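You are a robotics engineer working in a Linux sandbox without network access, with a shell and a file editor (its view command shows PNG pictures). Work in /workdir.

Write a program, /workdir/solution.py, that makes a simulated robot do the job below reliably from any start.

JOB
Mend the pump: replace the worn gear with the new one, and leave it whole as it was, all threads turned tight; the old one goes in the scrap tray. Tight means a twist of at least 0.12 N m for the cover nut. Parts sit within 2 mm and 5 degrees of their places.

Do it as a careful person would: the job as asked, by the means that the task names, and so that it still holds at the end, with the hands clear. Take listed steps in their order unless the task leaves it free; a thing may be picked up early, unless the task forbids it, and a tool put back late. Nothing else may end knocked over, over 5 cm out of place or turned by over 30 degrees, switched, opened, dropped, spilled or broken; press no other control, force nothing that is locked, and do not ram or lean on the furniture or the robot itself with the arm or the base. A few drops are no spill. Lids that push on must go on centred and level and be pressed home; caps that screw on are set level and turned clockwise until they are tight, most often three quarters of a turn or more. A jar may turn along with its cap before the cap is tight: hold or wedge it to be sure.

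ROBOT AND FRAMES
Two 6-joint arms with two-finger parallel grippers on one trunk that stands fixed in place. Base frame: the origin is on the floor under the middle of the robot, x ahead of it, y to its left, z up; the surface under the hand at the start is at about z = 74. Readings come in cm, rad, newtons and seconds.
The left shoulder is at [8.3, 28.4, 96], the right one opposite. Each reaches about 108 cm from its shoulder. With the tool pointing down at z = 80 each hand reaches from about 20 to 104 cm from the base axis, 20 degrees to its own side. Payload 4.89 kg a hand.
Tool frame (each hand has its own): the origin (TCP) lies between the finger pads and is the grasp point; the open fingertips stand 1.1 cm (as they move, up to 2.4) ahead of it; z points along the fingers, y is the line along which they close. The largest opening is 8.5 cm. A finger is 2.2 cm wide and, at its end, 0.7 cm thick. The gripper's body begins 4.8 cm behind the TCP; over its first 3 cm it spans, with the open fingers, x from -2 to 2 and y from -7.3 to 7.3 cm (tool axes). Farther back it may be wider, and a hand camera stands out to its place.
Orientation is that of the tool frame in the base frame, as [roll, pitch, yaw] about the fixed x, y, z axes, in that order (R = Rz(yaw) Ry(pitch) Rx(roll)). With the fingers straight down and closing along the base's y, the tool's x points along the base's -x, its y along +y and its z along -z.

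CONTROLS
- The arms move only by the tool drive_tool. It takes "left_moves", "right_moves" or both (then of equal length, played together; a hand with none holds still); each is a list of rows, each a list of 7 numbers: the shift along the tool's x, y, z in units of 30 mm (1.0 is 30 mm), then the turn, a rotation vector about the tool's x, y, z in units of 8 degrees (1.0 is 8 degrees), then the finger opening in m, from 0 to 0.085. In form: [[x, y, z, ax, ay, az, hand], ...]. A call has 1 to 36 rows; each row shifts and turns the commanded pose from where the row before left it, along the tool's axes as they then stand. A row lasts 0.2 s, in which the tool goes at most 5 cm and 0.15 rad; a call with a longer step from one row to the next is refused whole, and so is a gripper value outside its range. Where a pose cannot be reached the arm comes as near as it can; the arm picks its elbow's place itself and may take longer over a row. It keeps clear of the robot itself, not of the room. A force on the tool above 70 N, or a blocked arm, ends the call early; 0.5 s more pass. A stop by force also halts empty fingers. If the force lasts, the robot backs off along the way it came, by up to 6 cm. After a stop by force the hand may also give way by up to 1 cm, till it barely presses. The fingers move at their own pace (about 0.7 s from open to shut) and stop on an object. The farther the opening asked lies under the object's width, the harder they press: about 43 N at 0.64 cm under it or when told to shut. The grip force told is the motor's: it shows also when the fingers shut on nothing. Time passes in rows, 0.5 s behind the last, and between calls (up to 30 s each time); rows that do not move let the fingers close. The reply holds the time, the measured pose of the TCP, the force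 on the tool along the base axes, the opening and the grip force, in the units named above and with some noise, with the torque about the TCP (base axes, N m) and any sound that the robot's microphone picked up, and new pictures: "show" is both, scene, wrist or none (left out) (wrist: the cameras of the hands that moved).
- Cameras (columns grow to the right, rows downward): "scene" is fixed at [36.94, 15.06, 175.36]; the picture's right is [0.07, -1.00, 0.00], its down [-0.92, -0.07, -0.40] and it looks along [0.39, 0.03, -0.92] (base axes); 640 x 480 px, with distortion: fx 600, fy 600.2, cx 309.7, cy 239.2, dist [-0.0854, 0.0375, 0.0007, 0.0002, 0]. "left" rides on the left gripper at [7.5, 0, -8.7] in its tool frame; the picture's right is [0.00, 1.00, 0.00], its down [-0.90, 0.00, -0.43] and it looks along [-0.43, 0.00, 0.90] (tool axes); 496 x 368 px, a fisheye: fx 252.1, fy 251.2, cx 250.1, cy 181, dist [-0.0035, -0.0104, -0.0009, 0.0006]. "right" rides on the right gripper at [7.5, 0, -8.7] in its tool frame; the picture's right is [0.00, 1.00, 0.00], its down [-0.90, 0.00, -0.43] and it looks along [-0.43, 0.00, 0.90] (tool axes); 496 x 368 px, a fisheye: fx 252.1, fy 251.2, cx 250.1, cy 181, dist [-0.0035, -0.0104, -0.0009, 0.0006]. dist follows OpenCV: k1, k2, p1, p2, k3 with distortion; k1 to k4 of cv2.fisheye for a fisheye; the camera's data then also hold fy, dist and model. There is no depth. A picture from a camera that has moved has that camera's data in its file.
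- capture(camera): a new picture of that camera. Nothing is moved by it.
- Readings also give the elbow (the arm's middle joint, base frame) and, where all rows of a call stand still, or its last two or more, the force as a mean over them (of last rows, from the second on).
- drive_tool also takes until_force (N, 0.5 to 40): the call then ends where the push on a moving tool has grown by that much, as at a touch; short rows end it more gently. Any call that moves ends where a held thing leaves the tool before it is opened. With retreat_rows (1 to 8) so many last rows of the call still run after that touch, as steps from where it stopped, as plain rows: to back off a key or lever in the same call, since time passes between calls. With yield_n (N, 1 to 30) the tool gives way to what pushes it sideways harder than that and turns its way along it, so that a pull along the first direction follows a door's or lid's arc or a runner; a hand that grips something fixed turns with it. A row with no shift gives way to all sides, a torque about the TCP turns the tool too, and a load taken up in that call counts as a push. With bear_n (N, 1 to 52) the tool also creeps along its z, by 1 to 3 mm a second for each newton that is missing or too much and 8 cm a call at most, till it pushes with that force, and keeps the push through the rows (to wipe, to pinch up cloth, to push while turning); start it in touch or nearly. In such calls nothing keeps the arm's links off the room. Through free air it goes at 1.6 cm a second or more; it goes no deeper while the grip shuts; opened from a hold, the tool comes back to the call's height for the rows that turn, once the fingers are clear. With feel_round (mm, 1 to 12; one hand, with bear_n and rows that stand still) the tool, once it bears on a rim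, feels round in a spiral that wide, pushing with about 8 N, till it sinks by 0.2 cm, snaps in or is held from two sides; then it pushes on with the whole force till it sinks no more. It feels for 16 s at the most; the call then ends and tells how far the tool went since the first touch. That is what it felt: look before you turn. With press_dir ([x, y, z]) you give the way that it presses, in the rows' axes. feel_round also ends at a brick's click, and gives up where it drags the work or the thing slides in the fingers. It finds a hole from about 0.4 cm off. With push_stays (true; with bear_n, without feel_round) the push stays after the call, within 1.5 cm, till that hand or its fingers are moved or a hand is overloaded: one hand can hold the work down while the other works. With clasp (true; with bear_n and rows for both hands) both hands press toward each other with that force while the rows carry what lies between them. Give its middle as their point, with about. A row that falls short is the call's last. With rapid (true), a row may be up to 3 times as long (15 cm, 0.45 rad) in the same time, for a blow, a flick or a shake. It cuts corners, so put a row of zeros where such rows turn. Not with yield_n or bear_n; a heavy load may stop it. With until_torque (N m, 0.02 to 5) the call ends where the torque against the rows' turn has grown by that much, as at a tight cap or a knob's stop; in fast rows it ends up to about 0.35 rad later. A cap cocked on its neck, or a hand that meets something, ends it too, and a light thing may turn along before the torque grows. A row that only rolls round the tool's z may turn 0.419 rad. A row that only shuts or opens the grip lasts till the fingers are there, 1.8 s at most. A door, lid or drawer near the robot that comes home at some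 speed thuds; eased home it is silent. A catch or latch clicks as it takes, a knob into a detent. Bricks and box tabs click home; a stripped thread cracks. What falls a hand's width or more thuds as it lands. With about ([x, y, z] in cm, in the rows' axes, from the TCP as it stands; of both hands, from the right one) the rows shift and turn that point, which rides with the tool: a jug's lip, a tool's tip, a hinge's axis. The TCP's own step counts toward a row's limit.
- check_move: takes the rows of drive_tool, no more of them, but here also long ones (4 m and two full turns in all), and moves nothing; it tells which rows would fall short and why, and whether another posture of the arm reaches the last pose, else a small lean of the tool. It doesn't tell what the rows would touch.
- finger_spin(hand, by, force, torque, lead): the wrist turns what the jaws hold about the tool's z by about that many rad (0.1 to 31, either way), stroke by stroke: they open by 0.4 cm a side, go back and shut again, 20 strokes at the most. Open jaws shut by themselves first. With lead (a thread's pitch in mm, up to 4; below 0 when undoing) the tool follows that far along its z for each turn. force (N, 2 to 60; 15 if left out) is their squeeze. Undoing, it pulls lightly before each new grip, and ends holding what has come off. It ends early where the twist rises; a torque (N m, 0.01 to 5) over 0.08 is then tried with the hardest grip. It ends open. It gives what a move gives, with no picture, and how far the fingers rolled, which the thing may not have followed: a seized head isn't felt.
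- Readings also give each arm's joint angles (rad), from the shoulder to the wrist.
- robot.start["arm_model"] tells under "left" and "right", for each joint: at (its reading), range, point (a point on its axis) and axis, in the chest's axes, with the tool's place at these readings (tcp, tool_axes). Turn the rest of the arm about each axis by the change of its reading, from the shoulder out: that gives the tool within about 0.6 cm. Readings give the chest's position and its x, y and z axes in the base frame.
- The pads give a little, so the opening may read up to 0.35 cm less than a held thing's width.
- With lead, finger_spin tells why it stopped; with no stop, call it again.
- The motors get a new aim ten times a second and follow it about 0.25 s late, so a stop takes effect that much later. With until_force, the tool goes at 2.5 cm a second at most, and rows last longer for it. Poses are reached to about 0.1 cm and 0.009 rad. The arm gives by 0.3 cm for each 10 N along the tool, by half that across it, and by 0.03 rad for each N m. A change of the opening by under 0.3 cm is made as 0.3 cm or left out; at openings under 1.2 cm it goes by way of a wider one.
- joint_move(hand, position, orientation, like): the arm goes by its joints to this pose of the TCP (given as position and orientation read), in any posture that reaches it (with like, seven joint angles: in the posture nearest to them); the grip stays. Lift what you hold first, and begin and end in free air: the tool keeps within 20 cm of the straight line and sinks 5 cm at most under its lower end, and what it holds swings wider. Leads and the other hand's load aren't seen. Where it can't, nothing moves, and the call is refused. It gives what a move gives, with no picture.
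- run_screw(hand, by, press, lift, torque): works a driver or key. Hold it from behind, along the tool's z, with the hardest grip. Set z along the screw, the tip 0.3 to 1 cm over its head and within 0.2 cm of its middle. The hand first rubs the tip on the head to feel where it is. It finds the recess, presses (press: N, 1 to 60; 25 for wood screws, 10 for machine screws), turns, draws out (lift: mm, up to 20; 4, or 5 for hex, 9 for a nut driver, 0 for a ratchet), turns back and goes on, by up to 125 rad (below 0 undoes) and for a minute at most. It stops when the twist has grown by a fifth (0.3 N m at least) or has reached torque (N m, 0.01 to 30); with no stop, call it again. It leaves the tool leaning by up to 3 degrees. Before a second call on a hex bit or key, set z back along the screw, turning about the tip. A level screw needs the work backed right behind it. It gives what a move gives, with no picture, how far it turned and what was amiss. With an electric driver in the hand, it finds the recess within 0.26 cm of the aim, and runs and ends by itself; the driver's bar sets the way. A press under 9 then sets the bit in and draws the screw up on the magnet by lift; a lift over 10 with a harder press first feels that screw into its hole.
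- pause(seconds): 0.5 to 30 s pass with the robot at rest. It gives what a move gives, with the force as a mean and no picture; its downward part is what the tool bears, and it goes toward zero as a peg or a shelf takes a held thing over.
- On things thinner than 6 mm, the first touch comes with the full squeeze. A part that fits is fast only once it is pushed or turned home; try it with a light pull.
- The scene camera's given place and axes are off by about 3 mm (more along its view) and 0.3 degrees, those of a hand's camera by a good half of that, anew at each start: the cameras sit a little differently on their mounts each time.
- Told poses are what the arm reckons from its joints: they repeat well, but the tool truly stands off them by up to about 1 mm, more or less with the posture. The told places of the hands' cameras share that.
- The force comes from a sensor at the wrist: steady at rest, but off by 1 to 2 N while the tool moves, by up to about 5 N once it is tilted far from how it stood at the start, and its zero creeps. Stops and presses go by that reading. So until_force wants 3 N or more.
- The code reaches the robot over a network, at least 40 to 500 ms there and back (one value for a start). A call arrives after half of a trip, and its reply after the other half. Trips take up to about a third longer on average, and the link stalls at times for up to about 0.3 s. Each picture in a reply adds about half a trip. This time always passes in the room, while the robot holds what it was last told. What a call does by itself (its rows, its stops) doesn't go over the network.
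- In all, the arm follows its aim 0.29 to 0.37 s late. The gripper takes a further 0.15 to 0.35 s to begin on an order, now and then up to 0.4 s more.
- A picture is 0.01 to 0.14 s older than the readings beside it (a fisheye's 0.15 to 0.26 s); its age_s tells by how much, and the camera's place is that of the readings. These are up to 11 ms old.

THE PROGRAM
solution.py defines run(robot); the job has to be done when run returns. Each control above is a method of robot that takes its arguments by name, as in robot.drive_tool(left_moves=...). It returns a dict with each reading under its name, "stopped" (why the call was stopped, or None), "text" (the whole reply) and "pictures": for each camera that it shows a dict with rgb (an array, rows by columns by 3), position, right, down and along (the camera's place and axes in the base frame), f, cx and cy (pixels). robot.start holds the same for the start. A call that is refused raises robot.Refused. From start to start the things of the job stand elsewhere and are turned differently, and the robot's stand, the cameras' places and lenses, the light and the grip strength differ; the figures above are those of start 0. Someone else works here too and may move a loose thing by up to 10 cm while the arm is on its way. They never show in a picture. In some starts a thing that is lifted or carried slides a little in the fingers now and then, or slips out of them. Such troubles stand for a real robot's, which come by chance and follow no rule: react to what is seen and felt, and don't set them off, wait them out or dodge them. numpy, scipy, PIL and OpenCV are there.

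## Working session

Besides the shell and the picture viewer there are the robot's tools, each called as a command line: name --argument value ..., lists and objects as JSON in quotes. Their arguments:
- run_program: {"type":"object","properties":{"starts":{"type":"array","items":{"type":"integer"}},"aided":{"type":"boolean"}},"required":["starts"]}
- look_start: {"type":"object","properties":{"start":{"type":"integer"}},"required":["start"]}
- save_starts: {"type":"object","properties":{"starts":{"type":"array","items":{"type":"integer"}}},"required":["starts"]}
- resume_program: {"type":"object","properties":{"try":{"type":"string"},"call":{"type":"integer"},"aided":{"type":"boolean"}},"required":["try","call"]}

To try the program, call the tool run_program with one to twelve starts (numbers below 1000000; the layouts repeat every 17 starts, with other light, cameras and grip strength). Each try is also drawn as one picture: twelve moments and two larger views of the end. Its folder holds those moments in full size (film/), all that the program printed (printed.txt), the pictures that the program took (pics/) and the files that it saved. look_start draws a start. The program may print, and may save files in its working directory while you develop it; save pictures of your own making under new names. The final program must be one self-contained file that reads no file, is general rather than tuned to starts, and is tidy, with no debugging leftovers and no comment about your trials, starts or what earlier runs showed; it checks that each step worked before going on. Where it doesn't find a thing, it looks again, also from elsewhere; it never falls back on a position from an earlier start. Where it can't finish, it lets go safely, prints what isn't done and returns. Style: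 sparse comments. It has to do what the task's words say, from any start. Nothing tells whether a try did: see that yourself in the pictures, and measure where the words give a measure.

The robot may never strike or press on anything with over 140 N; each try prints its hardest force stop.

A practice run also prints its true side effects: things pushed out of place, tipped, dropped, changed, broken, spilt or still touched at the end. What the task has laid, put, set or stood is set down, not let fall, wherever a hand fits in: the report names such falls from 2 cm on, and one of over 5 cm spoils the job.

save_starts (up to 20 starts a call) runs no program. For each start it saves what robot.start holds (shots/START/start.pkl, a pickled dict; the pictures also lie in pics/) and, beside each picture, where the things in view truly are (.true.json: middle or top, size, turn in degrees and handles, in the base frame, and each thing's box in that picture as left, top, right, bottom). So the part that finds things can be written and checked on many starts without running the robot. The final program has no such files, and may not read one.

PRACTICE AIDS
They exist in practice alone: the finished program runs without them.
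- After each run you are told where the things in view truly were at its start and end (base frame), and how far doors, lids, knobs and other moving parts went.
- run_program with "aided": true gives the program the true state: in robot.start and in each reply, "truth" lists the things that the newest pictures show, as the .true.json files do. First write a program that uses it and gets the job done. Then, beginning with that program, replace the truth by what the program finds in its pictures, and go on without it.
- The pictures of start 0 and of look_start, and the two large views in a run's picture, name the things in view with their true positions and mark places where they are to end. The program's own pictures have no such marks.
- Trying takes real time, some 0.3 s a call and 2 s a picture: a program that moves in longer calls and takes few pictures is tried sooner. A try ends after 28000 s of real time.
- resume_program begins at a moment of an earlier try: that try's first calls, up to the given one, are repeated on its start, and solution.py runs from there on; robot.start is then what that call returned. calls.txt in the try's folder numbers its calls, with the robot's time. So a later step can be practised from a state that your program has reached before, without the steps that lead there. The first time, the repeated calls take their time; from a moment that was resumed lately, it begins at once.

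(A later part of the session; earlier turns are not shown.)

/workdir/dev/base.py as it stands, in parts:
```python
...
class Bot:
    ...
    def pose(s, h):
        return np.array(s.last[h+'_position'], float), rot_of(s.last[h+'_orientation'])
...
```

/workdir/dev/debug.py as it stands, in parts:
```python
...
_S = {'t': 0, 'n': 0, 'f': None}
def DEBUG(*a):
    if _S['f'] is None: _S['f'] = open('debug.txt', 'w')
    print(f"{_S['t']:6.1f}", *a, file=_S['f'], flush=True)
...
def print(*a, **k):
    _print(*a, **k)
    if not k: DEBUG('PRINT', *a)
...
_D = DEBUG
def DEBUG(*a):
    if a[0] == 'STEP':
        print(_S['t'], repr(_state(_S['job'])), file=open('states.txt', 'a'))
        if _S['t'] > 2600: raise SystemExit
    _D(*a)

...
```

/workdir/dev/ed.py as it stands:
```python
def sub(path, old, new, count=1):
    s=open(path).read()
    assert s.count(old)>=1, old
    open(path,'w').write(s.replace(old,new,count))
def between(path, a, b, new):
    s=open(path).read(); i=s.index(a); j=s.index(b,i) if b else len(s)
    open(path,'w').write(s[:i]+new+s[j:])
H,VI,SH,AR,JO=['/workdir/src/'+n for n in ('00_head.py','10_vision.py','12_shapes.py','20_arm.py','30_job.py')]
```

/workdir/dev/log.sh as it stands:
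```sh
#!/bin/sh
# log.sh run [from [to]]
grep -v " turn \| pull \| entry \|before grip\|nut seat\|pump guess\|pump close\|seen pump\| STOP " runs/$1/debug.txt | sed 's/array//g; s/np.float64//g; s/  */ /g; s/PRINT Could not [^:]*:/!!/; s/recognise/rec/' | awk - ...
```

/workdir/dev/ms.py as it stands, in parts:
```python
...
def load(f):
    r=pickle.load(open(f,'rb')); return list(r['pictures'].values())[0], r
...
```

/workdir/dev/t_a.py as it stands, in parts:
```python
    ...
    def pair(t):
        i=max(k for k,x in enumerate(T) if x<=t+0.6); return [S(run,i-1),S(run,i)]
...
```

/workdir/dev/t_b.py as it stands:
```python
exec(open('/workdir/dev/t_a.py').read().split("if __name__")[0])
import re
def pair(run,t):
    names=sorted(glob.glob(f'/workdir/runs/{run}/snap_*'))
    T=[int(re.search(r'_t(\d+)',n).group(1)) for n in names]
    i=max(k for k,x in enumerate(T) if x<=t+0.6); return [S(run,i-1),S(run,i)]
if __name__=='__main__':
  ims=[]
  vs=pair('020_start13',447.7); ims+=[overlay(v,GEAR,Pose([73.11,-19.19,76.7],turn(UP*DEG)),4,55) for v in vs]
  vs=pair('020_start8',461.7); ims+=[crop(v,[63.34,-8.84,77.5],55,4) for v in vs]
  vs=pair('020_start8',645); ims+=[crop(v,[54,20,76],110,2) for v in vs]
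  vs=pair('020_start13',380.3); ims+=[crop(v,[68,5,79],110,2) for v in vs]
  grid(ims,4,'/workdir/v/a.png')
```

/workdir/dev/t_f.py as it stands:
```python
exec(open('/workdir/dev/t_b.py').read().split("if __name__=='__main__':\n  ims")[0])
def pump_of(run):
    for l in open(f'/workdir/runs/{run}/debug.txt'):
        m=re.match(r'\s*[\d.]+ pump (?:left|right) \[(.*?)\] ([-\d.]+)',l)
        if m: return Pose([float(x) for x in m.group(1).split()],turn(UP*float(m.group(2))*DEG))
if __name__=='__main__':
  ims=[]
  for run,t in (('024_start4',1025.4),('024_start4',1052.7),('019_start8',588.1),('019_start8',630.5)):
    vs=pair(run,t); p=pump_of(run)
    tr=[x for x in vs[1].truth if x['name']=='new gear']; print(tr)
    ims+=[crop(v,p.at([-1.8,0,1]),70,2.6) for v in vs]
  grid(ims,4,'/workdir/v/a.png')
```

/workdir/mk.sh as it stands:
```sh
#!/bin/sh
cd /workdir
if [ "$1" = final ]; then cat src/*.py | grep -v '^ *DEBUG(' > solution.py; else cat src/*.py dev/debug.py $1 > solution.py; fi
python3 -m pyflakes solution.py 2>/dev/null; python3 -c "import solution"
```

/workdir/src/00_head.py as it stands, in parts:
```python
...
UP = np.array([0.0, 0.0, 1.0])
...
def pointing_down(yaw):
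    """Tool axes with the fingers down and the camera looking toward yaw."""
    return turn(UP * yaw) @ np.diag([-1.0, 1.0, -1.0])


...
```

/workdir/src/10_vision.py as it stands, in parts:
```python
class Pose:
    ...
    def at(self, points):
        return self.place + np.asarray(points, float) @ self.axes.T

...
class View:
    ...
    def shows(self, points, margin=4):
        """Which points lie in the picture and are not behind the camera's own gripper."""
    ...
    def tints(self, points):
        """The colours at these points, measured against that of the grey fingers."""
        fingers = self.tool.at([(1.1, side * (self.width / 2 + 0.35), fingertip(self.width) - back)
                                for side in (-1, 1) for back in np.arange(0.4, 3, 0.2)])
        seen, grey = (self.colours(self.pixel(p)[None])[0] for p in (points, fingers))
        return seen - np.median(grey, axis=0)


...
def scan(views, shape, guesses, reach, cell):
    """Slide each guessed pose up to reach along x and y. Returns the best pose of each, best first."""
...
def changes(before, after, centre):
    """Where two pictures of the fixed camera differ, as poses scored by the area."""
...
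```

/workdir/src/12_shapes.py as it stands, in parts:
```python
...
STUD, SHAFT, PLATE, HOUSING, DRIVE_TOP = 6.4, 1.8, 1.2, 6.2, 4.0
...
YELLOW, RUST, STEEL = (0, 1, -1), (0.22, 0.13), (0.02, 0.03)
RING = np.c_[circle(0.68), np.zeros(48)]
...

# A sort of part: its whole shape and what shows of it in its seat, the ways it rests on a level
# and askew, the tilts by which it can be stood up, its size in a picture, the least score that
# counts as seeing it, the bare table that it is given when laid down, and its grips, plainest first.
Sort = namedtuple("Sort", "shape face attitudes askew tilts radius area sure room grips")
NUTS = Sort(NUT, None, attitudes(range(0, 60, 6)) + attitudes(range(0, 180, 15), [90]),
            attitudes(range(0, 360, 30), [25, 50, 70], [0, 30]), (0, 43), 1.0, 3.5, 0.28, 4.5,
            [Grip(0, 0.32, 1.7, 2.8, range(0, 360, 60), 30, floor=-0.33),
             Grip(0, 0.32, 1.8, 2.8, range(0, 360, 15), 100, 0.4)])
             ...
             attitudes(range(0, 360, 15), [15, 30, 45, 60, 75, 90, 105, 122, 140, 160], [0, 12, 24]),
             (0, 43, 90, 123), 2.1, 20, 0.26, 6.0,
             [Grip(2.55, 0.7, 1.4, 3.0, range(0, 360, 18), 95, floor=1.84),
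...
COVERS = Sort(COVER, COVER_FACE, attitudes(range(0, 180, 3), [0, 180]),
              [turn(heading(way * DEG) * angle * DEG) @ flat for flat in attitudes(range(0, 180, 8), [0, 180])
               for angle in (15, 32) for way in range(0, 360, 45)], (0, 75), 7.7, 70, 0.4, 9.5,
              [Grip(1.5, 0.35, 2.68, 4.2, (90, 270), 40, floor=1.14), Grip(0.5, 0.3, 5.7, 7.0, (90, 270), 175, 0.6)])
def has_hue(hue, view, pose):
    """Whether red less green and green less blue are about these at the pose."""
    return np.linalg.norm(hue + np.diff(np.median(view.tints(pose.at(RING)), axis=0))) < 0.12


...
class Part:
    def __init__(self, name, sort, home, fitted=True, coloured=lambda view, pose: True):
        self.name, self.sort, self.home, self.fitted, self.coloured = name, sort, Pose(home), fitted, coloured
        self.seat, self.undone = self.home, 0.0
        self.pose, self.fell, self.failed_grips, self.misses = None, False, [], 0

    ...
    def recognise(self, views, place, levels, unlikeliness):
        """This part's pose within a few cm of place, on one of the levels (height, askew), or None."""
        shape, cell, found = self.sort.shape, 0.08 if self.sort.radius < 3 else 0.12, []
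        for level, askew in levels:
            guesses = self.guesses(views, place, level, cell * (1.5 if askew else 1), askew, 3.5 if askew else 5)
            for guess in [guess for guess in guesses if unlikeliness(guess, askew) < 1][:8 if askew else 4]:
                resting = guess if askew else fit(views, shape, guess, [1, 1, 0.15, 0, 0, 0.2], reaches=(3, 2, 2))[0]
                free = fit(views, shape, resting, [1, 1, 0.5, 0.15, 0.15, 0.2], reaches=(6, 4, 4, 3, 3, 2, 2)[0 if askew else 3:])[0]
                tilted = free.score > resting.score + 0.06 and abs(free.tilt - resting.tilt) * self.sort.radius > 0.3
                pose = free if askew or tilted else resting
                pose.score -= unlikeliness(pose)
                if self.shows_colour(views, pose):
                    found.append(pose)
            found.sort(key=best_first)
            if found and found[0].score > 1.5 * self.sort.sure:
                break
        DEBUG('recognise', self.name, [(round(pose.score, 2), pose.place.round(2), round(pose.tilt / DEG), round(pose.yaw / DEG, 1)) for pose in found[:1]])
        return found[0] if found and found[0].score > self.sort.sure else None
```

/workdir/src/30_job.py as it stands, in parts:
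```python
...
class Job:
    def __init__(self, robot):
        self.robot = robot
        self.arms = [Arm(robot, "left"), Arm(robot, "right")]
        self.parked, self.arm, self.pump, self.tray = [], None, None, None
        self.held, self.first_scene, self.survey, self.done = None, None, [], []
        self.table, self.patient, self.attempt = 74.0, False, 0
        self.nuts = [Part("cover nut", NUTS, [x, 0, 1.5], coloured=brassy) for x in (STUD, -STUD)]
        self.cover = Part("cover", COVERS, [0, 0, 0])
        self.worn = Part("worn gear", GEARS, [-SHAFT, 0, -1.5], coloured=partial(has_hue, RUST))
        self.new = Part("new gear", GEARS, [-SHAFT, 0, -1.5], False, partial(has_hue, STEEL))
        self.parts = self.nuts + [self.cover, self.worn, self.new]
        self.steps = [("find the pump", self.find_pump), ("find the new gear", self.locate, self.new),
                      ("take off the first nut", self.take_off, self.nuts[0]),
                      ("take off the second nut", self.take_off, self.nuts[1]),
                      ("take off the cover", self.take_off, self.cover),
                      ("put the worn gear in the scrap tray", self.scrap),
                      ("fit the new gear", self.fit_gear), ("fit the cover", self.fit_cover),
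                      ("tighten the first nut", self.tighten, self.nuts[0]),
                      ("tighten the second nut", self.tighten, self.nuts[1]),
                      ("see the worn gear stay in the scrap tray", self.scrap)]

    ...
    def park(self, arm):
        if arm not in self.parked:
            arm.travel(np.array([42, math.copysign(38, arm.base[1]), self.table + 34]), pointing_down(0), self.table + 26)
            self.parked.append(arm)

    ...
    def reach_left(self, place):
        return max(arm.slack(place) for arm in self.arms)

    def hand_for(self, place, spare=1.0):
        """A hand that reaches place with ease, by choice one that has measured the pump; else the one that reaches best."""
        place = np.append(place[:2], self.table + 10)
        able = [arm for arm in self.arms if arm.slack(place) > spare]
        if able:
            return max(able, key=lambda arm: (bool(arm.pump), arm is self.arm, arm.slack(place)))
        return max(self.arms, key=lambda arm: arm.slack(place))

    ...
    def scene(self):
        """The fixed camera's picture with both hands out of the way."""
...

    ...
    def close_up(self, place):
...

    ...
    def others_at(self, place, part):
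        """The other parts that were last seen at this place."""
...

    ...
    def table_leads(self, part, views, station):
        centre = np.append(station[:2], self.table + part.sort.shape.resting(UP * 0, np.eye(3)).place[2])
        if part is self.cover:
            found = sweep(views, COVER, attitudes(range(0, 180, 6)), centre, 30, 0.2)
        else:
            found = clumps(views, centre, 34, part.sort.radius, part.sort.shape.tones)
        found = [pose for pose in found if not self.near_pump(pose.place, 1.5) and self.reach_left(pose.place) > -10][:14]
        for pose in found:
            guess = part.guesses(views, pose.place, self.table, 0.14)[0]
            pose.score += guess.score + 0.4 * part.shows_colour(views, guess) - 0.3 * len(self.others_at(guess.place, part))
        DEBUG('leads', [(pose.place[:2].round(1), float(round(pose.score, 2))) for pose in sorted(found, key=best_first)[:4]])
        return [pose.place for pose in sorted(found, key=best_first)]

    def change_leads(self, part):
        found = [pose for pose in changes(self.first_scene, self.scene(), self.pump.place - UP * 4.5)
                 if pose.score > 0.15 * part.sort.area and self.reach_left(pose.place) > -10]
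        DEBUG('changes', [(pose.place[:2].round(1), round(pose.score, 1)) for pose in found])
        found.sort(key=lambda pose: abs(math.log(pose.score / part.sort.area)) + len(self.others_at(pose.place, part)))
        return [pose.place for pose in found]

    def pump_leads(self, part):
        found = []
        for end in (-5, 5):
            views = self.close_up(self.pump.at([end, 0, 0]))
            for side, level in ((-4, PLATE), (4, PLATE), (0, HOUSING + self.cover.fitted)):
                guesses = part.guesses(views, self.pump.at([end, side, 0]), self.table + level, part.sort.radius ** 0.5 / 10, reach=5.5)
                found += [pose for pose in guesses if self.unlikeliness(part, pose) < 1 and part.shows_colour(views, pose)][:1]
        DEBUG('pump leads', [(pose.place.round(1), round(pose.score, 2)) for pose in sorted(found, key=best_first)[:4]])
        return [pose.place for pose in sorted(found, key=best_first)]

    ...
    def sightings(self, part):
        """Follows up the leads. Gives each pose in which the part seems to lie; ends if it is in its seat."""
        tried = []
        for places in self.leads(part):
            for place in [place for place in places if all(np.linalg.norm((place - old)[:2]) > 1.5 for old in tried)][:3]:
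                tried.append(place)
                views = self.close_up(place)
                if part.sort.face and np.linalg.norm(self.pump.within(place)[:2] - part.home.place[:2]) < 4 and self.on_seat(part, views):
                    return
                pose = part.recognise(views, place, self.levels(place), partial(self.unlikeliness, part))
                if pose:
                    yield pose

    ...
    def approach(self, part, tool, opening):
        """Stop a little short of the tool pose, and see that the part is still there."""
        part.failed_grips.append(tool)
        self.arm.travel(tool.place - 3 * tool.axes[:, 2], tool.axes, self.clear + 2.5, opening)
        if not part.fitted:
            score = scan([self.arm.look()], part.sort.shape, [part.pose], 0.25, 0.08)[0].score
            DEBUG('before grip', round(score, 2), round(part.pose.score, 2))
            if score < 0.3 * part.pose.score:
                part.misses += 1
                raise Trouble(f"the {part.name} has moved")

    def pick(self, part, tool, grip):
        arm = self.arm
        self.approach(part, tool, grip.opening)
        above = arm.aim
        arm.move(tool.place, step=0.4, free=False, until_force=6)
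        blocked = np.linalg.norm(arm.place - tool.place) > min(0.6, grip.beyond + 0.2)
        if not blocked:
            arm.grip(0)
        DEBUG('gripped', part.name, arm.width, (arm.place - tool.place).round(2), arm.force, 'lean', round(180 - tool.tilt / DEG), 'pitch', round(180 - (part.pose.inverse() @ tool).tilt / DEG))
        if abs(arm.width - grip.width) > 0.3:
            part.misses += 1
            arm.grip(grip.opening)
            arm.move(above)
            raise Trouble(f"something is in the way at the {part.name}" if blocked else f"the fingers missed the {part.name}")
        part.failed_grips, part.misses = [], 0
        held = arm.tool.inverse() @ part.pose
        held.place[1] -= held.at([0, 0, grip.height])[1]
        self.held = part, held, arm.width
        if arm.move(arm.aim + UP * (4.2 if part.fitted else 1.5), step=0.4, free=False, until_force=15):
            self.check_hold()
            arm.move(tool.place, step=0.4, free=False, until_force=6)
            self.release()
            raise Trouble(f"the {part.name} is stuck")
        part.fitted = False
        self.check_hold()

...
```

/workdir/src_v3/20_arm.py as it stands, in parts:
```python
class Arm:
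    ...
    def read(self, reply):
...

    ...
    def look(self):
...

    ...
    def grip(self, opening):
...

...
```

```bash
cd /workdir && dev/log.sh 030_start13 780 1100 | head -60; grep -h "changes" runs/030_*/debug.txt | sed 's/array//g; s/np.float64//g; s/  */ /g' | cut -c1-260 | head -30
```

```text
 783.6 tray [ 73.23 -28.61]
 790.4 rec worn gear [((0.29), ([98.99, 0.37, 76.01]), 89, -156.6)]
 820.9 gripped worn gear 1.36 [ 0.02 -0.05 -0.04] [ 0.7 0.1 -2.5] lean 34 pitch 55
 822.6 lay worn gear 0 [55.53 5.99 74.08] -90 55 4.5
 829.2 DROP worn gear [-2.6 -1.2 8.8] -> [((-1.9, 0.4, 1.0), 38)]
 829.2 SLIP worn gear [74.72 2.4 89.1 ] [-2.58 -1.2 8.82]
 829.2 !! the worn gear slipped out of the fingers.
 832.4 STEP put the worn gear in the scrap tray
 838.0 on seat worn gear 0.08 [0.17 0.17 1.8 ] 32.2
 838.0 rec worn gear [(0.21, ([73.55, 3.15, 81.15]), 43, -154.4)]
 872.9 changes [(([49.4, 23.1]), 92.9), (([57.4, -6.8]), 49.3), (([62.6, 2.3]), 57.1), (([63.6, 22.1]), 10.1), (([65.4, -3.4]), 8.6), (([74.6, 4.5]), 
 880.7 rec worn gear []
 905.2 rec worn gear []
 928.6 on seat worn gear 0.07 [0.23 0.17 0.26] 11.6
 928.6 rec worn gear [(0.24, ([73.48, 3.21, 80.93]), 40, -114.5)]
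 969.8 pump leads [(([72.1, 5.5, 82.3]), 0.27), (([72.1, 4.5, 82.3]), 0.22)]
 976.0 on seat worn gear 0.1 [-0.02 0.1 0.26] 22.1
 976.0 rec worn gear [(0.22, ([72.1 , 5.02, 81.35]), 99, -70.7)]
1010.3 on seat worn gear 0.08 [-0.08 -0.14 0.87] 12.4
1010.3 rec worn gear [(0.19, ([71.94, 5.09, 81.49]), 93, -77.4)]
1048.0 leads [(([ 78.5, -23.1]), 0.8), (([60.9, -6.2]), 0.62), (([65.5, 21.1]), 0.53), (([52.2, 16. ]), 0.53)]
1075.7 mount right [ 0.04 0.26 -0.28 -0. 0. 0. ] [73.39 5.03 80.28] 0.736452043056488
1082.3 rec worn gear [((0.18), ([ 78.19, -24.95, 76.7 ]), 105, 102.8)]
 339.1 changes [(([41.1, 30.9]), 22.1), (([57.5, 21. ]), 158.3), (([74.6, 24.6]), 92.5)]
 461.4 changes [(([41.5, 30.4]), 20.4), (([57.4, 19.2]), 118.1), (([53.2, 41.9]), 28.4), (([57.5, 33.7]), 8.8), (([73.5, 5. ]), 105.7), (([74.6, 24.6]), 94.1)]
1011.1 changes [(([45.5, 36.2]), 79.5), (([47.8, 51.5]), 3.1), (([57.3, 19.2]), 117.8), (([57.6, 33.7]), 8.6), (([73.5, 5. ]), 106.4), (([74.6, 24.6]), 93.9)]
1733.5 changes [(([40.8, 31. ]), 27.5), (([51.7, 42.6]), 46.5), (([57.3, 19.2]), 118.2), (([57.5, 33.7]), 8.8), (([73.4, 5. ]), 107.6), (([74.6, 24.6]), 92.1)]
2475.6 changes [(([40.6, 32.6]), 44.7), (([51.8, 43.7]), 46.8), (([57.3, 19.2]), 119.1), (([57.5, 33.6]), 8.6), (([73.4, 5. ]), 107.7), (([74.6, 24.6]), 94.3)]
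 165.6 changes [(([63.6, 22.1]), 10.1), (([74.8, 10.9]), 7.1)]
 361.6 changes [(([66.2, 2.3]), 276.6)]
 637.8 changes [(([49.4, 23.1]), 93.4), (([59.3, -6.2]), 70.7), (([62.7, 2.3]), 56.2), (([63.6, 22.1]), 10.0), (([74.7, 3.5]), 99.8)]
 872.9 changes [(([49.4, 23.1]), 92.9), (([57.4, -6.8]), 49.3), (([62.6, 2.3]), 57.1), (([63.6, 22.1]), 10.1), (([65.4, -3.4]), 8.6), (([74.6, 4.5]), 86.2)]
1567.2 changes [(([49.4, 23.1]), 94.0), (([57.6, -6.8]), 51.0), (([62.7, 2.3]), 56.3), (([63.6, 22.1]), 10.0), (([65.5, -3.4]), 9.0), (([74.5, 4.5]), 85.1)]
1717.9 changes [(([49.4, 23.1]), 93.1), (([57.5, -6.8]), 52.2), (([62.6, 2.3]), 55.2), (([63.6, 22. ]), 9.9), (([65.6, -3.4]), 9.2), (([74.6, 4.4]), 85.4)]
2455.3 changes [(([49.4, 23.1]), 93.2), (([57.5, -6.8]), 50.7), (([62.7, 2.3]), 55.9), (([63.6, 22. ]), 9.8), (([65.5, -3.4]), 9.0), (([74.6, 4.5]), 86.5)]
 366.1 changes [(([44.2, 25.9]), 135.0), (([55.7, 56.6]), 128.9), (([58.4, 71.9]), 20.8), (([60.6, 21.7]), 92.4), (([64.4, 75.1]), 11.4)]
 640.1 changes [(([33.4, 39.3]), 99.1), (([32.6, 9.8]), 8.1), (([40.6, 30.2]), 8.7), (([45., 12.]), 49.0), (([55.4, 56.3]), 120.1), (([55.5, 74. ]), 10.3), (([60.6, 21.7]), 91.0), (([64.1, 75.1]), 6.7), (([88.5, 25.5]), 1534.0), (([100. , 59.7]), 3.6), (([102.
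 998.7 changes [(([33.3, 9.3]), 57.1), (([33.4, 39.3]), 99.0), (([40.6, 30.2]), 8.8), (([45. , 10.9]), 53.1), (([54.7, 58. ]), 148.0), (([60.4, 74.4]), 72.5), (([ 58.5, -14. ]), 58.9), (([60.5, 21.7]), 89.5), (([91.4, 23.5]), 2213.5), (([69.8, 66.2]), 5.5), ((
1177.5 changes [(([33.3, 9.3]), 56.3), (([33.4, 39.3]), 98.7), (([40.6, 30.2]), 8.5), (([45.1, 10.9]), 53.0), (([55.4, 56.2]), 119.4), (([56.6, 76.4]), 30.3), (([ 58.4, -13.9]), 57.9), (([60.5, 21.7]), 89.5), (([65.9, 78.8]), 3.7), (([70.2, 74.1]), 6.8), (([91
1566.6 changes [(([30.2, 8.9]), 8.5), (([33.4, 39.3]), 98.9), (([45.9, 4.8]), 151.7), (([40.6, 30.2]), 8.5), (([55.7, 56.5]), 129.0), (([57.8, 76.1]), 48.8), (([53.5, 2.3]), 5.2), (([ 58.5, -14. ]), 58.1), (([60.5, 21.6]), 89.5), (([66.6, 67.2]), 4.9), (([72.3
1745.0 changes [(([30.2, 8.9]), 8.5), (([33.4, 39.3]), 99.1), (([45.9, 4.8]), 149.2), (([40.6, 30.2]), 8.5), (([56.3, 57. ]), 134.5), (([57.4, 76.5]), 37.6), (([53.5, 2.3]), 5.1), (([ 58.5, -14. ]), 58.5), (([60.5, 21.6]), 89.7), (([69.3, 74.1]), 11.0), (([91.
2035.5 changes [(([ 9.6, 38.3]), 8.7), (([30.2, 8.9]), 8.7), (([33.4, 39.4]), 99.5), (([45.9, 4.8]), 151.3), (([40.6, 30.2]), 8.6), (([51.1, 68.3]), 5.0), (([55.4, 56.3]), 116.9), (([53.5, 2.3]), 5.1), (([58.7, 76.7]), 29.1), (([ 58.4, -14.1]), 58.7), (([60.5,
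2357.9 changes [(([30.1, 8.9]), 8.7), (([33.3, 39.3]), 99.5), (([45.9, 4.8]), 150.1), (([40.6, 30.2]), 8.5), (([55.5, 56.3]), 119.9), (([53.5, 2.3]), 5.1), (([59.2, 75.9]), 35.1), (([ 58.5, -14. ]), 59.2), (([60.5, 21.6]), 89.7), (([64.5, 68.5]), 11.7), (([66.
 163.4 changes [(([ 26.5, -52.1]), 8.0), (([ 34.4, -58.6]), 18.5), (([ 38.1, -52.7]), 37.5), (([ 37.6, -42.6]), 50.8), (([ 43.9, -49.2]), 1.9), (([ 69.5, -11.5]), 9.0), (([ 80.8, -13.5]), 7.8)]
 317.7 changes [(([ 29.5, -60.1]), 53.6), (([ 35.2, -48.7]), 127.1), (([ 31.9, -61.7]), 0.7), (([ 38.5, -70.7]), 6.3), (([ 43.7, -49.2]), 4.3), (([ 57.9, -22.7]), 8.6), (([ 69.5, -11.5]), 9.0), (([ 80.9, -26.8]), 6.9), (([ 80.9, -13.6]), 7.7)]
 423.1 changes [(([ 37.6, -42.3]), 51.0), (([ 69.6, -11.5]), 10.5), (([ 79., -15.]), 193.2)]
 737.5 changes [(([ 31.1, -59.3]), 33.3), (([ 35.6, -48.1]), 113.3), (([ 69.7, -11.6]), 10.8), (([ 79.1, -14.9]), 195.1)]
1488.5 changes [(([ 37.4, -42.7]), 56.8), (([ 40.6, -54.4]), 10.5), (([ 76.9, -12.8]), 211.8), (([71.5, 12. ]), 29.1), (([86.9, 10.8]), 24.8)]
2240.1 changes [(([ 31.4, -59. ]), 25.6), (([ 35.8, -46.3]), 87.2), (([58. , 1.6]), 96.7), (([ 57.9, -22.7]), 8.6), (([ 69.5, -11.5]), 9.0), (([71.5, 12. ]), 29.4), (([74.6, -3.9]), 6.9), (([ 80.5, -20. ]), 82.4), (([86.8, 10.7]), 24.7)]
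```

```bash
cd /workdir && cat dev/t_c.py | head -50; cat > dev/t_o.py <<'EOF'
exec(open('/workdir/dev/t_f.py').read().split("if __name__=='__main__':\n  ims")[0])
cases=sorted(pickle.load(open('/workdir/dev/gears.pkl','rb')),key=lambda c:(c[3],c[0],c[6]))
print(len(cases))
for ok,run,t,name,place,axes,score,c,tt in cases:
    vs=pair(run,t); pose=Pose(place,np.array(axes)); hue=np.array(RUST if name=='worn gear' else STEEL)
    fr=[]
    for v in vs:
        d=np.linalg.norm(hue+np.diff(v.tints(pose.at(RING)),axis=1),axis=1)
        fr.append((round(float(np.linalg.norm(hue+np.diff(np.median(v.tints(pose.at(RING)),axis=0)))),2),round(float((d<0.12).mean()),2),round(float(np.median(d)),2)))
    print(name[:4],ok,run[1:3]+run[9:],t,round(score,2),tt,fr)
EOF
./mk.sh; python3 dev/t_o.py
```

```text
exec(open('/workdir/dev/t_b.py').read().split("if __name__=='__main__':\n  ims")[0])
rows=[]
for run in sorted(r.split('/')[-1] for r in glob.glob('/workdir/runs/0[12]*')):
    try: lines=open(f'/workdir/runs/{run}/debug.txt').read().splitlines()
    except: continue
    for l in lines:
        m=re.match(r'\s*([\d.]+) recognise (cover nut|cover|worn gear|new gear) \[\((?:np.float64\()?([-\d.]+)\)?, array\(\[(.*?)\]\), (\d+), ([-\d.]+)',l)
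        if not m: continue
        t,name,score,place,tilt,yaw=m.groups(); place=np.array([float(x) for x in place.split(',')])
        try: vs=pair(run,float(t))
        except Exception as e: continue
        if not vs[1].truth: continue
        tr=[x for v in vs for x in v.truth if x['name']==name or (name=='cover nut' and 'nut' in x['name'])]
        d=min([np.linalg.norm((np.array(x.get('centre',x.get('top')))-place)[:2]) for x in tr] or [99])
        rows.append((run,float(t),name,float(score),place,int(tilt),float(yaw),d))
pickle.dump(rows,open('/workdir/dev/recs.pkl','wb'))
import collections
print(collections.Counter((r[2],r[-1]<1.2) for r in rows))
49
new  False 208 531.7 0.2 None [(0.05, 1.0, 0.03), (0.06, 1.0, 0.07)]
new  False 208 517.2 0.2 None [(0.09, 1.0, 0.08), (0.02, 1.0, 0.02)]
new  False 208 704.4 0.22 None [(0.05, 1.0, 0.05), (0.04, 1.0, 0.04)]
new  False 244 1319.1 0.22 None [(0.17, 0.0, 0.17), (0.15, 0.0, 0.15)]
new  False 208 721.9 0.23 None [(0.03, 1.0, 0.03), (0.06, 1.0, 0.06)]
new  False 198 677.0 0.23 None [(0.01, 1.0, 0.03), (0.02, 1.0, 0.02)]
new  False 244 1250.5 0.23 None [(0.03, 1.0, 0.03), (0.02, 1.0, 0.01)]
new  False 2413 1088.0 0.23 None [(0.05, 1.0, 0.05), (0.02, 1.0, 0.03)]
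new  False 244 1184.9 0.24 None [(0.02, 1.0, 0.02), (0.01, 1.0, 0.01)]
new  False 208 494.2 0.24 None [(0.05, 1.0, 0.05), (0.03, 1.0, 0.05)]
new  False 198 686.7 0.24 None [(0.03, 1.0, 0.03), (0.01, 1.0, 0.03)]
new  False 244 1221.3 0.25 None [(0.16, 0.0, 0.17), (0.13, 0.06, 0.14)]
new  False 244 1066.8 0.27 None [(0.03, 1.0, 0.04), (0.02, 1.0, 0.02)]
new  False 198 661.1 0.27 None [(0.02, 1.0, 0.02), (0.03, 1.0, 0.03)]
new  False 2413 1035.2 0.29 None [(0.04, 1.0, 0.04), (0.05, 1.0, 0.04)]
new  True 244 1025.4 0.31 42 [(0.01, 1.0, 0.02), (0.01, 1.0, 0.02)]
new  True 198 744.9 0.35 45 [(0.04, 1.0, 0.04), (0.03, 1.0, 0.03)]
new  True 2413 1137.5 0.38 124 [(0.01, 1.0, 0.02), (0.01, 1.0, 0.02)]
new  True 208 591.3 0.38 45 [(0.01, 1.0, 0.02), (0.04, 1.0, 0.04)]
new  True 208 773.1 0.4 44 [(0.01, 1.0, 0.02), (0.03, 1.0, 0.03)]
new  True 2413 1251.3 0.42 90 [(0.02, 1.0, 0.01), (0.04, 1.0, 0.05)]
new  True 2413 1306.6 0.43 45 [(0.02, 1.0, 0.05), (0.02, 1.0, 0.02)]
new  True 244 945.8 0.43 45 [(0.01, 1.0, 0.01), (0.02, 1.0, 0.02)]
new  True 2413 977.2 0.45 45 [(0.02, 1.0, 0.03), (0.01, 1.0, 0.01)]
new  True 198 588.1 0.46 36 [(0.03, 1.0, 0.04), (0.04, 1.0, 0.03)]
new  True 2413 1413.9 0.46 90 [(0.01, 1.0, 0.01), (0.01, 1.0, 0.01)]
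new  True 2413 1447.7 0.46 44 [(0.02, 1.0, 0.02), (0.01, 1.0, 0.02)]
new  True 2413 1226.7 0.46 90 [(0.0, 1.0, 0.01), (0.06, 1.0, 0.06)]
new  True 208 553.2 0.48 90 [(0.02, 1.0, 0.02), (0.03, 1.0, 0.03)]
new  True 244 909.2 0.54 90 [(0.01, 1.0, 0.01), (0.03, 1.0, 0.02)]
new  True 208 645.0 0.61 90 [(0.04, 1.0, 0.04), (0.01, 1.0, 0.01)]
worn False 2013 2174.4 0.2 None [(0.31, 0.0, 0.42), (0.31, 0.0, 0.31)]
worn False 2013 2237.9 0.21 None [(0.34, 0.0, 0.37), (0.41, 0.0, 0.42)]
worn False 2013 709.8 0.22 None [(0.4, 0.0, 0.36), (0.42, 0.08, 0.4)]
worn False 2013 1096.0 0.23 None [(0.35, 0.0, 0.36), (0.37, 0.0, 0.36)]
worn False 2013 1136.6 0.23 None [(0.34, 0.06, 0.38), (0.18, 0.0, 0.19)]
worn False 2013 1732.8 0.23 None [(0.31, 0.0, 0.32), (0.54, 0.0, 0.53)]
worn False 2013 647.9 0.26 None [(0.36, 0.0, 0.37), (0.27, 0.0, 0.27)]
worn False 2013 2458.5 0.31 None [(0.22, 0.0, 0.21), (0.21, 0.0, 0.21)]
worn False 2013 2473.8 0.31 None [(0.17, 0.0, 0.18), (0.21, 0.0, 0.2)]
worn True 2013 447.7 0.27 0 [(0.06, 0.92, 0.06), (0.06, 1.0, 0.05)]
worn True 198 475.3 0.32 54 [(0.01, 1.0, 0.02), (0.02, 1.0, 0.05)]
worn True 208 366.1 0.38 90 [(0.01, 1.0, 0.03), (0.04, 1.0, 0.05)]
worn True 2329 282.3 0.39 0 [(0.08, 0.73, 0.1), (0.11, 0.38, 0.14)]
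worn True 2413 775.6 0.39 90 [(0.02, 0.98, 0.04), (0.07, 1.0, 0.04)]
worn True 2413 936.1 0.41 0 [(0.03, 0.96, 0.04), (0.04, 1.0, 0.06)]
worn True 208 409.7 0.43 45 [(0.03, 1.0, 0.04), (0.03, 1.0, 0.03)]
worn True 208 461.7 0.45 0 [(0.02, 1.0, 0.04), (0.02, 0.96, 0.05)]
worn True 2413 862.8 0.46 45 [(0.02, 1.0, 0.04), (0.02, 1.0, 0.03)]
```

```bash
cd /workdir && python3 - <<'EOF'
exec(open('/workdir/dev/ed.py').read())
sub(SH,'''    return np.linalg.norm(hue + np.diff(np.median(view.tints(pose.at(RING)), axis=0))) < 0.12''','''    return np.median(np.linalg.norm(hue + np.diff(view.tints(pose.at(RING))), axis=1)) < 0.125''')
# sure becomes a property of the part
sub(SH,'''# A sort of part: its whole shape and what shows of it in its seat, the ways it rests on a level
# and askew, the tilts by which it can be stood up, its size in a picture, the least score that
# counts as seeing it, the bare table that it is given when laid down, and its grips, plainest first.
Sort = namedtuple("Sort", "shape face attitudes askew tilts radius area sure room grips")''','''# A sort of part: its whole shape and what shows of it in its seat, the ways it rests on a level
# and askew, the tilts by which it can be stood up, its radius and area in a picture, the bare
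# table that it is given when laid down, and its grips, plainest first.
Sort = namedtuple("Sort", "shape face attitudes askew tilts radius area room grips")''')
sub(SH,"(0, 43), 1.0, 3.5, 0.28, 4.5,","(0, 43), 1.0, 3.5, 4.5,")
sub(SH,"2.1, 20, 0.26, 6.0,","2.1, 20, 6.0,")
sub(SH,"7.7, 70, 0.4, 9.5,","7.7, 70, 9.5,")
sub(SH,"for angle in (15, 32) for way","for angle in (15, 32, 55) for way")
sub(SH,'''    def __init__(self, name, sort, home, fitted=True, coloured=lambda view, pose: True):
        self.name, self.sort, self.home, self.fitted, self.coloured = name, sort, Pose(home), fitted, coloured
        self.seat, self.undone = self.home, 0.0
''','''    """A part with its home in the pump's frame; sure is the least score that counts as seeing it."""

    def __init__(self, name, sort, home, sure, coloured=lambda view, pose: True, fitted=True):
        self.name, self.sort, self.home, self.sure, self.coloured = name, sort, Pose(home), sure, coloured
        self.fitted, self.seat, self.undone = fitted, self.home, 0.0
''')
sub(SH,"found[0].score > 1.5 * self.sort.sure","found[0].score > max(0.4, 1.5 * self.sure)")
sub(SH,"found[0].score > self.sort.sure else","found[0].score > self.sure else")
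sub(JO,'''Part("cover nut", NUTS, [x, 0, 1.5], coloured=brassy)''','''Part("cover nut", NUTS, [x, 0, 1.5], 0.28, brassy)''')
sub(JO,'''Part("cover", COVERS, [0, 0, 0])''','''Part("cover", COVERS, [0, 0, 0], 0.4)''')
sub(JO,'''[-SHAFT, 0, -1.5], coloured=partial(has_hue, RUST))''','''[-SHAFT, 0, -1.5], 0.18, partial(has_hue, RUST))''')
sub(JO,'''[-SHAFT, 0, -1.5], False, partial(has_hue, STEEL))''','''[-SHAFT, 0, -1.5], 0.27, partial(has_hue, STEEL), fitted=False)''')
sub(JO,"pointing_down(0), self.table + 26)\n            self.parked","pointing_down(0), self.table + 26, 8.5)\n            self.parked")
EOF
grep -n "sure" src/*.py; dev/log.sh 030_start5 1100 2600 | grep -v changes | head -90
```

```text
src/10_vision.py:90:        """The colours at these points, measured against that of the grey fingers."""
src/12_shapes.py:99:    """A part with its home in the pump's frame; sure is the least score that counts as seeing it."""
src/12_shapes.py:101:    def __init__(self, name, sort, home, sure, coloured=lambda view, pose: True, fitted=True):
src/12_shapes.py:102:        self.name, self.sort, self.home, self.sure, self.coloured = name, sort, Pose(home), sure, coloured
src/12_shapes.py:131:            if found and found[0].score > max(0.4, 1.5 * self.sure):
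src/12_shapes.py:134:        return found[0] if found and found[0].score > self.sure else None
src/20_arm.py:140:        if stopped and "measured" not in stopped:
src/30_job.py:68:        """A hand that reaches place with ease, by choice one that has measured the pump; else the one that reaches best."""
src/30_job.py:76:        """Takes a hand into use for the part's seat, with the pump measured by its own camera."""
src/30_job.py:79:            self.measure_pump(arm, self.pump)
src/30_job.py:141:                    return self.measure_pump(arm, pose)
src/30_job.py:148:    def measure_pump(self, arm, rough):
src/30_job.py:159:            raise Trouble("the pump could not be measured")
src/30_job.py:292:            if pose.score > part.sort.sure * (1 + 0.3 * part.misses):
1133.3 gripped new gear 0.0 [-0.05 0.01 0.09] [ 1.8 -0.5 3.5] lean 30 pitch 95
1136.1 !! the fingers missed the new gear.
1138.9 STEP fit the new gear
1143.7 on seat new gear 0.07 [-0.23 0. 3.9 ] 11.3
1143.7 rec new gear [(0.25, ([56.88, 20.35, 81.55]), 99, -69.9)]
1184.3 rec new gear [((0.23), ([53.48, 79.59, 76.08]), 91, 94.1)]
1208.7 rec new gear [(0.04, ([40.57, 29.98, 79.73]), 161, -99.5)]
1232.8 rec new gear [(0.06, ([44.22, 6.39, 78.33]), 90, 88.0)]
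1261.4 pump leads [(([57.3, 20.1, 82.3]), 0.26), (([61.3, 19.2, 82.7]), 0.23), (([63.2, 17.2, 77.7]), 0.23), (([63.2, 23.7, 77.7]), 0.2)]
1267.5 on seat new gear 0.07 [-0.14 -0.26 3.55] 16.9
1267.5 rec new gear [(0.27, ([55.02, 20.44, 80.42]), 77, 100.3)]
1301.9 on seat new gear 0.02 [-0.08 0.13 3.63] -0.1
1301.9 rec new gear [(0.22, ([61.53, 16.77, 80.85]), 91, -8.8)]
1336.2 rec new gear [(0.2, ([63.19, 16.67, 81.34]), 61, -107.8)]
1373.9 leads [(([36.6, 10.8]), 0.98), (([34.1, 32.6]), 0.98), (([32.1, 9.1]), 0.91), (([51.7, 35.9]), 0.87)]
1389.8 rec new gear [((0.41), ([34.4 , 9.85, 76.03]), 90, -60.1)]
1396.8 drive -2.6 0.6906718015670776 [ 1.81 0. -1.5 ]
1402.7 rec new gear [((0.48), ([34.28, 10.14, 76.12]), 90, -61.6)]
1417.0 gripped new gear 1.41 [ 0.08 -0.03 -0.04] [ 0.7 -0.4 1.2] lean 0 pitch 90
1418.7 lay new gear 43 [30.08 -1.48 74.05] -105 47 3.4
1426.7 set down True [ 0.09 -0.05 0.82]
1426.7 SLIP new gear [30.19 -1.53 77.36] [-21.52 28.41 -2.89]
1426.7 !! the new gear slipped out of the fingers.
1429.3 STEP fit the new gear
1435.0 drive -2.7 0.6753524541854858 [ 1.8 -0.01 -1.5 ]
1441.3 rec new gear [((0.52), ([30.45, 0.86, 76.05]), 90, -170.8)]
1457.0 gripped new gear 1.37 [-0.02 0.03 -0.07] [ 0.5 -1. 0.8] lean 0 pitch 90
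1458.7 lay new gear 43 [30.45 0.86 74.05] 0 47 3.5
1460.9 SLIP new gear [30.48 0.83 77.65] [-19.17 28.11 -2.59]
1460.9 !! the new gear slipped out of the fingers.
1463.6 STEP fit the new gear
1469.2 drive -2.7 0.6857815980911255 [ 1.8 -0.01 -1.5 ]
1475.6 rec new gear [((0.5), ([30.74, -0. , 76.42]), 43, 123.5)]
1492.8 gripped new gear 4.29 [-0.01 0.02 0.03] [ 1. -0.8 0.8] lean 3 pitch 40
1494.5 lay new gear 0 [30.74 -0. 74.05] 0 40 1.0
1499.7 set down True [ 0.01 -0. 0.05]
1508.7 rec new gear [((0.57), ([30.82, 0.04, 76.72]), 0, 9.9)]
1517.1 gripped new gear 1.41 [ 0. -0.04 0.02] [ 1. -0.4 0.4] lean 0 pitch 0
1525.2 DROP new gear [-5. 4.9 7.8] -> [((-15.0, 15.4, -4.1), 90)]
1525.2 SLIP new gear [53.72 15.02 88.04] [-4.99 4.87 7.79]
1525.2 !! the new gear slipped out of the fingers.
1528.3 STEP fit the new gear
1532.5 rec new gear [((0.24), ([52.9 , 17.66, 77.19]), 72, 141.7)]
1573.9 rec new gear [((0.21), ([70.87, 79.62, 75.81]), 89, 97.3)]
1601.4 rec new gear [((0.12), ([29.71, 9.98, 76.73]), 0, 25.4)]
1623.2 rec new gear [(0.05, ([39.91, 29.9 , 78.97]), 14, -79.8)]
1652.2 pump leads [(([57.3, 20.1, 82.3]), 0.25), (([63.2, 16.9, 77.7]), 0.23), (([61.3, 19.2, 82.7]), 0.23), (([54.9, 15.6, 77.3]), 0.2)]
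1658.2 on seat new gear 0.08 [-0.16 -0.23 3.86] 21.1
1658.2 rec new gear [(0.27, ([55.03, 20.44, 80.4 ]), 77, 99.0)]
1700.6 gripped new gear 0.0 [-0. 0.03 0. ] [1.6 0.1 0.4] lean 15 pitch 75
1703.4 !! the fingers missed the new gear.
1706.2 STEP fit the new gear
1711.2 rec new gear [(0.25, ([56.89, 20.44, 81.57]), 100, -68.6)]
1752.2 rec new gear [((0.16), ([72.63, 77.92, 76.52]), 44, 26.2)]
1775.7 rec new gear [((0.24), ([54.98, 80.8 , 76.02]), 90, -89.7)]
1803.6 rec new gear [((0.12), ([29.79, 10.05, 76.73]), 0, 25.0)]
1833.7 pump leads [(([57.3, 20.1, 82.3]), 0.26), (([57.3, 18.6, 82.3]), 0.24), (([63.2, 17.1, 77.7]), 0.23), (([63. , 23. , 77.7]), 0.2)]
1839.5 on seat new gear 0.08 [-0.16 -0.22 3.89] 21.2
1839.5 rec new gear [(0.26, ([55.02, 20.44, 80.41]), 77, 99.8)]
1873.8 on seat new gear 0.08 [ 0.26 -0.24 3.91] 1.4
1873.8 rec new gear [(0.29, ([55. , 20.16, 80.68]), 73, 98.4)]
1908.2 rec new gear [(0.22, ([63.01, 16.35, 80.65]), 63, -44.5)]
1945.9 leads [(([41.1, 5.7]), 1.14), (([34.2, 32.9]), 0.98), (([65.9, 35.8]), 0.87), (([51.6, 35.8]), 0.86)]
1961.8 rec new gear [((0.46), ([42.9 , 5.05, 76.03]), 90, 70.9)]
1968.4 drive -2.7 0.696977972984314 [ 1.8 -0. -1.5]
1973.9 rec new gear [((0.5), ([42.94, 5.06, 76.03]), 90, 70.7)]
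1986.1 gripped new gear 2.96 [0.02 0.02 0.84] [ 1.9 -0.6 1. ] lean 0 pitch 90
1988.2 !! something is in the way at the new gear.
1991.0 STEP fit the new gear
1996.0 drive -2.4 0.6867241859436035 [ 1.8 -0. -1.5]
2001.5 rec new gear [((0.5), ([42.92, 5.09, 76.03]), 90, 70.8)]
2013.8 gripped new gear 5.59 [0.06 0.04 1.23] [ 1.3 -1. 0.9] lean 0 pitch 90
2016.0 !! something is in the way at the new gear.
2018.7 STEP fit the new gear
2024.0 drive -2.7 0.6741756200790405 [ 1.81 0.01 -1.5 ]
2029.5 rec new gear [((0.47), ([42.97, 5.04, 76.08]), 90, 71.4)]
2042.2 rec new gear [((0.25), ([60.1 , 79.66, 76.46]), 97, -52.6)]
2069.0 rec new gear [((0.19), ([69.13, 78.06, 77.23]), 72, -21.2)]
2092.5 rec new gear []
2121.5 leads [(([41. , 5.6]), 1.18), (([33.4, 31.7]), 1.04), (([34.2, 36.6]), 0.9), (([63.1, 9.8]), 0.84)]
2135.6 rec new gear [((0.47), ([42.95, 5.04, 76.12]), 90, 70.8)]
2142.3 rec new gear [((0.16), ([35.5 , 35. , 76.08]), 90, -59.7)]
2166.1 rec new gear [((0.22), ([34.73, 38.83, 76.03]), 88, 173.3)]
2196.8 pump leads [(([57.3, 19.8, 82.3]), 0.25), (([57.4, 21.4, 82.3]), 0.23), (([63. , 23. , 77.7]), 0.21), (([54.9, 24.4, 77.3]), 0.18)]
2203.1 on seat new gear 0.07 [-0.13 -0.13 3.01] 16.4
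2203.1 rec new gear [(0.23, ([55.07, 20. , 80.82]), 91, -171.1)]
2237.3 on seat new gear 0.04 [-0.23 -0.24 3.58] 21.4
2237.3 rec new gear [(0.21, ([57.02, 20.93, 81.97]), 92, -79.5)]
2271.7 rec new gear [(0.21, ([62.05, 22.25, 80.2 ]), 44, -54.7)]
2309.4 leads [(([42.6, 4.4]), 1.05), (([45.5, 5.2]), 1.03), (([92.3, 13.1]), 0.97), (([92.3, 25.2]), 0.86)]
```

```bash
cd /workdir && python3 - <<'EOF'
exec(open('/workdir/dev/ed.py').read())
sub(SH,'''        self.fitted, self.seat, self.undone = fitted, self.home, 0.0
''','''        self.fitted, self.seat, self.undone, self.plain = fitted, self.home, 0.0, max(0.4, 1.5 * sure)
''')
sub(SH,'''"""A part with its home in the pump's frame; sure is the least score that counts as seeing it."""''','''"""A part with its home in the pump's frame. It counts as seen from the score sure on, as plain to see from plain on."""''')
sub(SH,"found[0].score > max(0.4, 1.5 * self.sure)","found[0].score > self.plain")
sub(JO,"if pose.score > part.sort.sure * (1 + 0.3 * part.misses):","if pose.score > min(part.sure * (1 + 0.3 * part.misses), part.plain):")
sub(JO,'''            score = scan([self.arm.look()], part.sort.shape, [part.pose], 0.25, 0.08)[0].score
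            DEBUG('before grip', round(score, 2), round(part.pose.score, 2))
            if score < 0.3 * part.pose.score:
''','''            view = self.arm.look()
            shown = view.shows(part.pose.at(part.sort.shape.corners)).mean()
            score = scan([view], part.sort.shape, [part.pose], 0.25, 0.08)[0].score
            DEBUG('before grip', round(score, 2), round(part.pose.score, 2), round(shown, 2))
            if shown > 0.6 and score < 0.3 * shown * part.pose.score:
''')
sub(JO,"if abs(arm.width - grip.width) > 0.3:","if abs(arm.width - grip.width) > max(0.3, 0.08 * grip.width):")
sub(JO,'''    def hand_for(self, place, spare=1.0):''','''    def within_sight(self, place):
        return place[0] > 24 and self.reach_left(place) > -10

    def hand_for(self, place, spare=1.0):''')
sub(JO,"self.reach_left(pose.place) > -10][:14]","self.within_sight(pose.place)][:14]")
between(JO,"    def change_leads(self, part):","    def pump_leads",'''    def change_leads(self, part):
        found = [pose for pose in changes(self.first_scene, self.scene(), self.pump.place - UP * 4.5)
                 if pose.score > 0.15 * part.sort.area and self.within_sight(pose.place)]
        DEBUG('changes', [(pose.place[:2].round(1), round(pose.score, 1)) for pose in found])
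        found.sort(key=lambda pose: abs(math.log(pose.score / part.sort.area)) + len(self.others_at(pose.place, part))
                   + np.linalg.norm(pose.place - part.pose.place) / 25)
        return [pose.place for pose in found]

''')
sub(JO,'''                views = self.close_up(place)
                if part.sort.face''','''                try:
                    views = self.close_up(place)
                except Trouble:
                    continue
                if part.sort.face''')
s=open('/workdir/dev/debug.py').read()
s=s.replace("if _S['t'] > 2600: raise SystemExit","if _S['t'] > 2600 or _S.get('lost', 0) > 1: raise SystemExit")
s=s.replace("    _D(*a)\n","    if a[0] == 'PRINT' and 'not in sight' in a[1]: _S['lost'] = _S.get('lost', 0) + 1\n    _D(*a)\n")
open('/workdir/dev/debug.py','w').write(s)
EOF
grep -n "\.sure\|sort\.sure" dev/t_a.py dev/t_b.py dev/t_f.py; ./mk.sh
```

```text
(no output)
```

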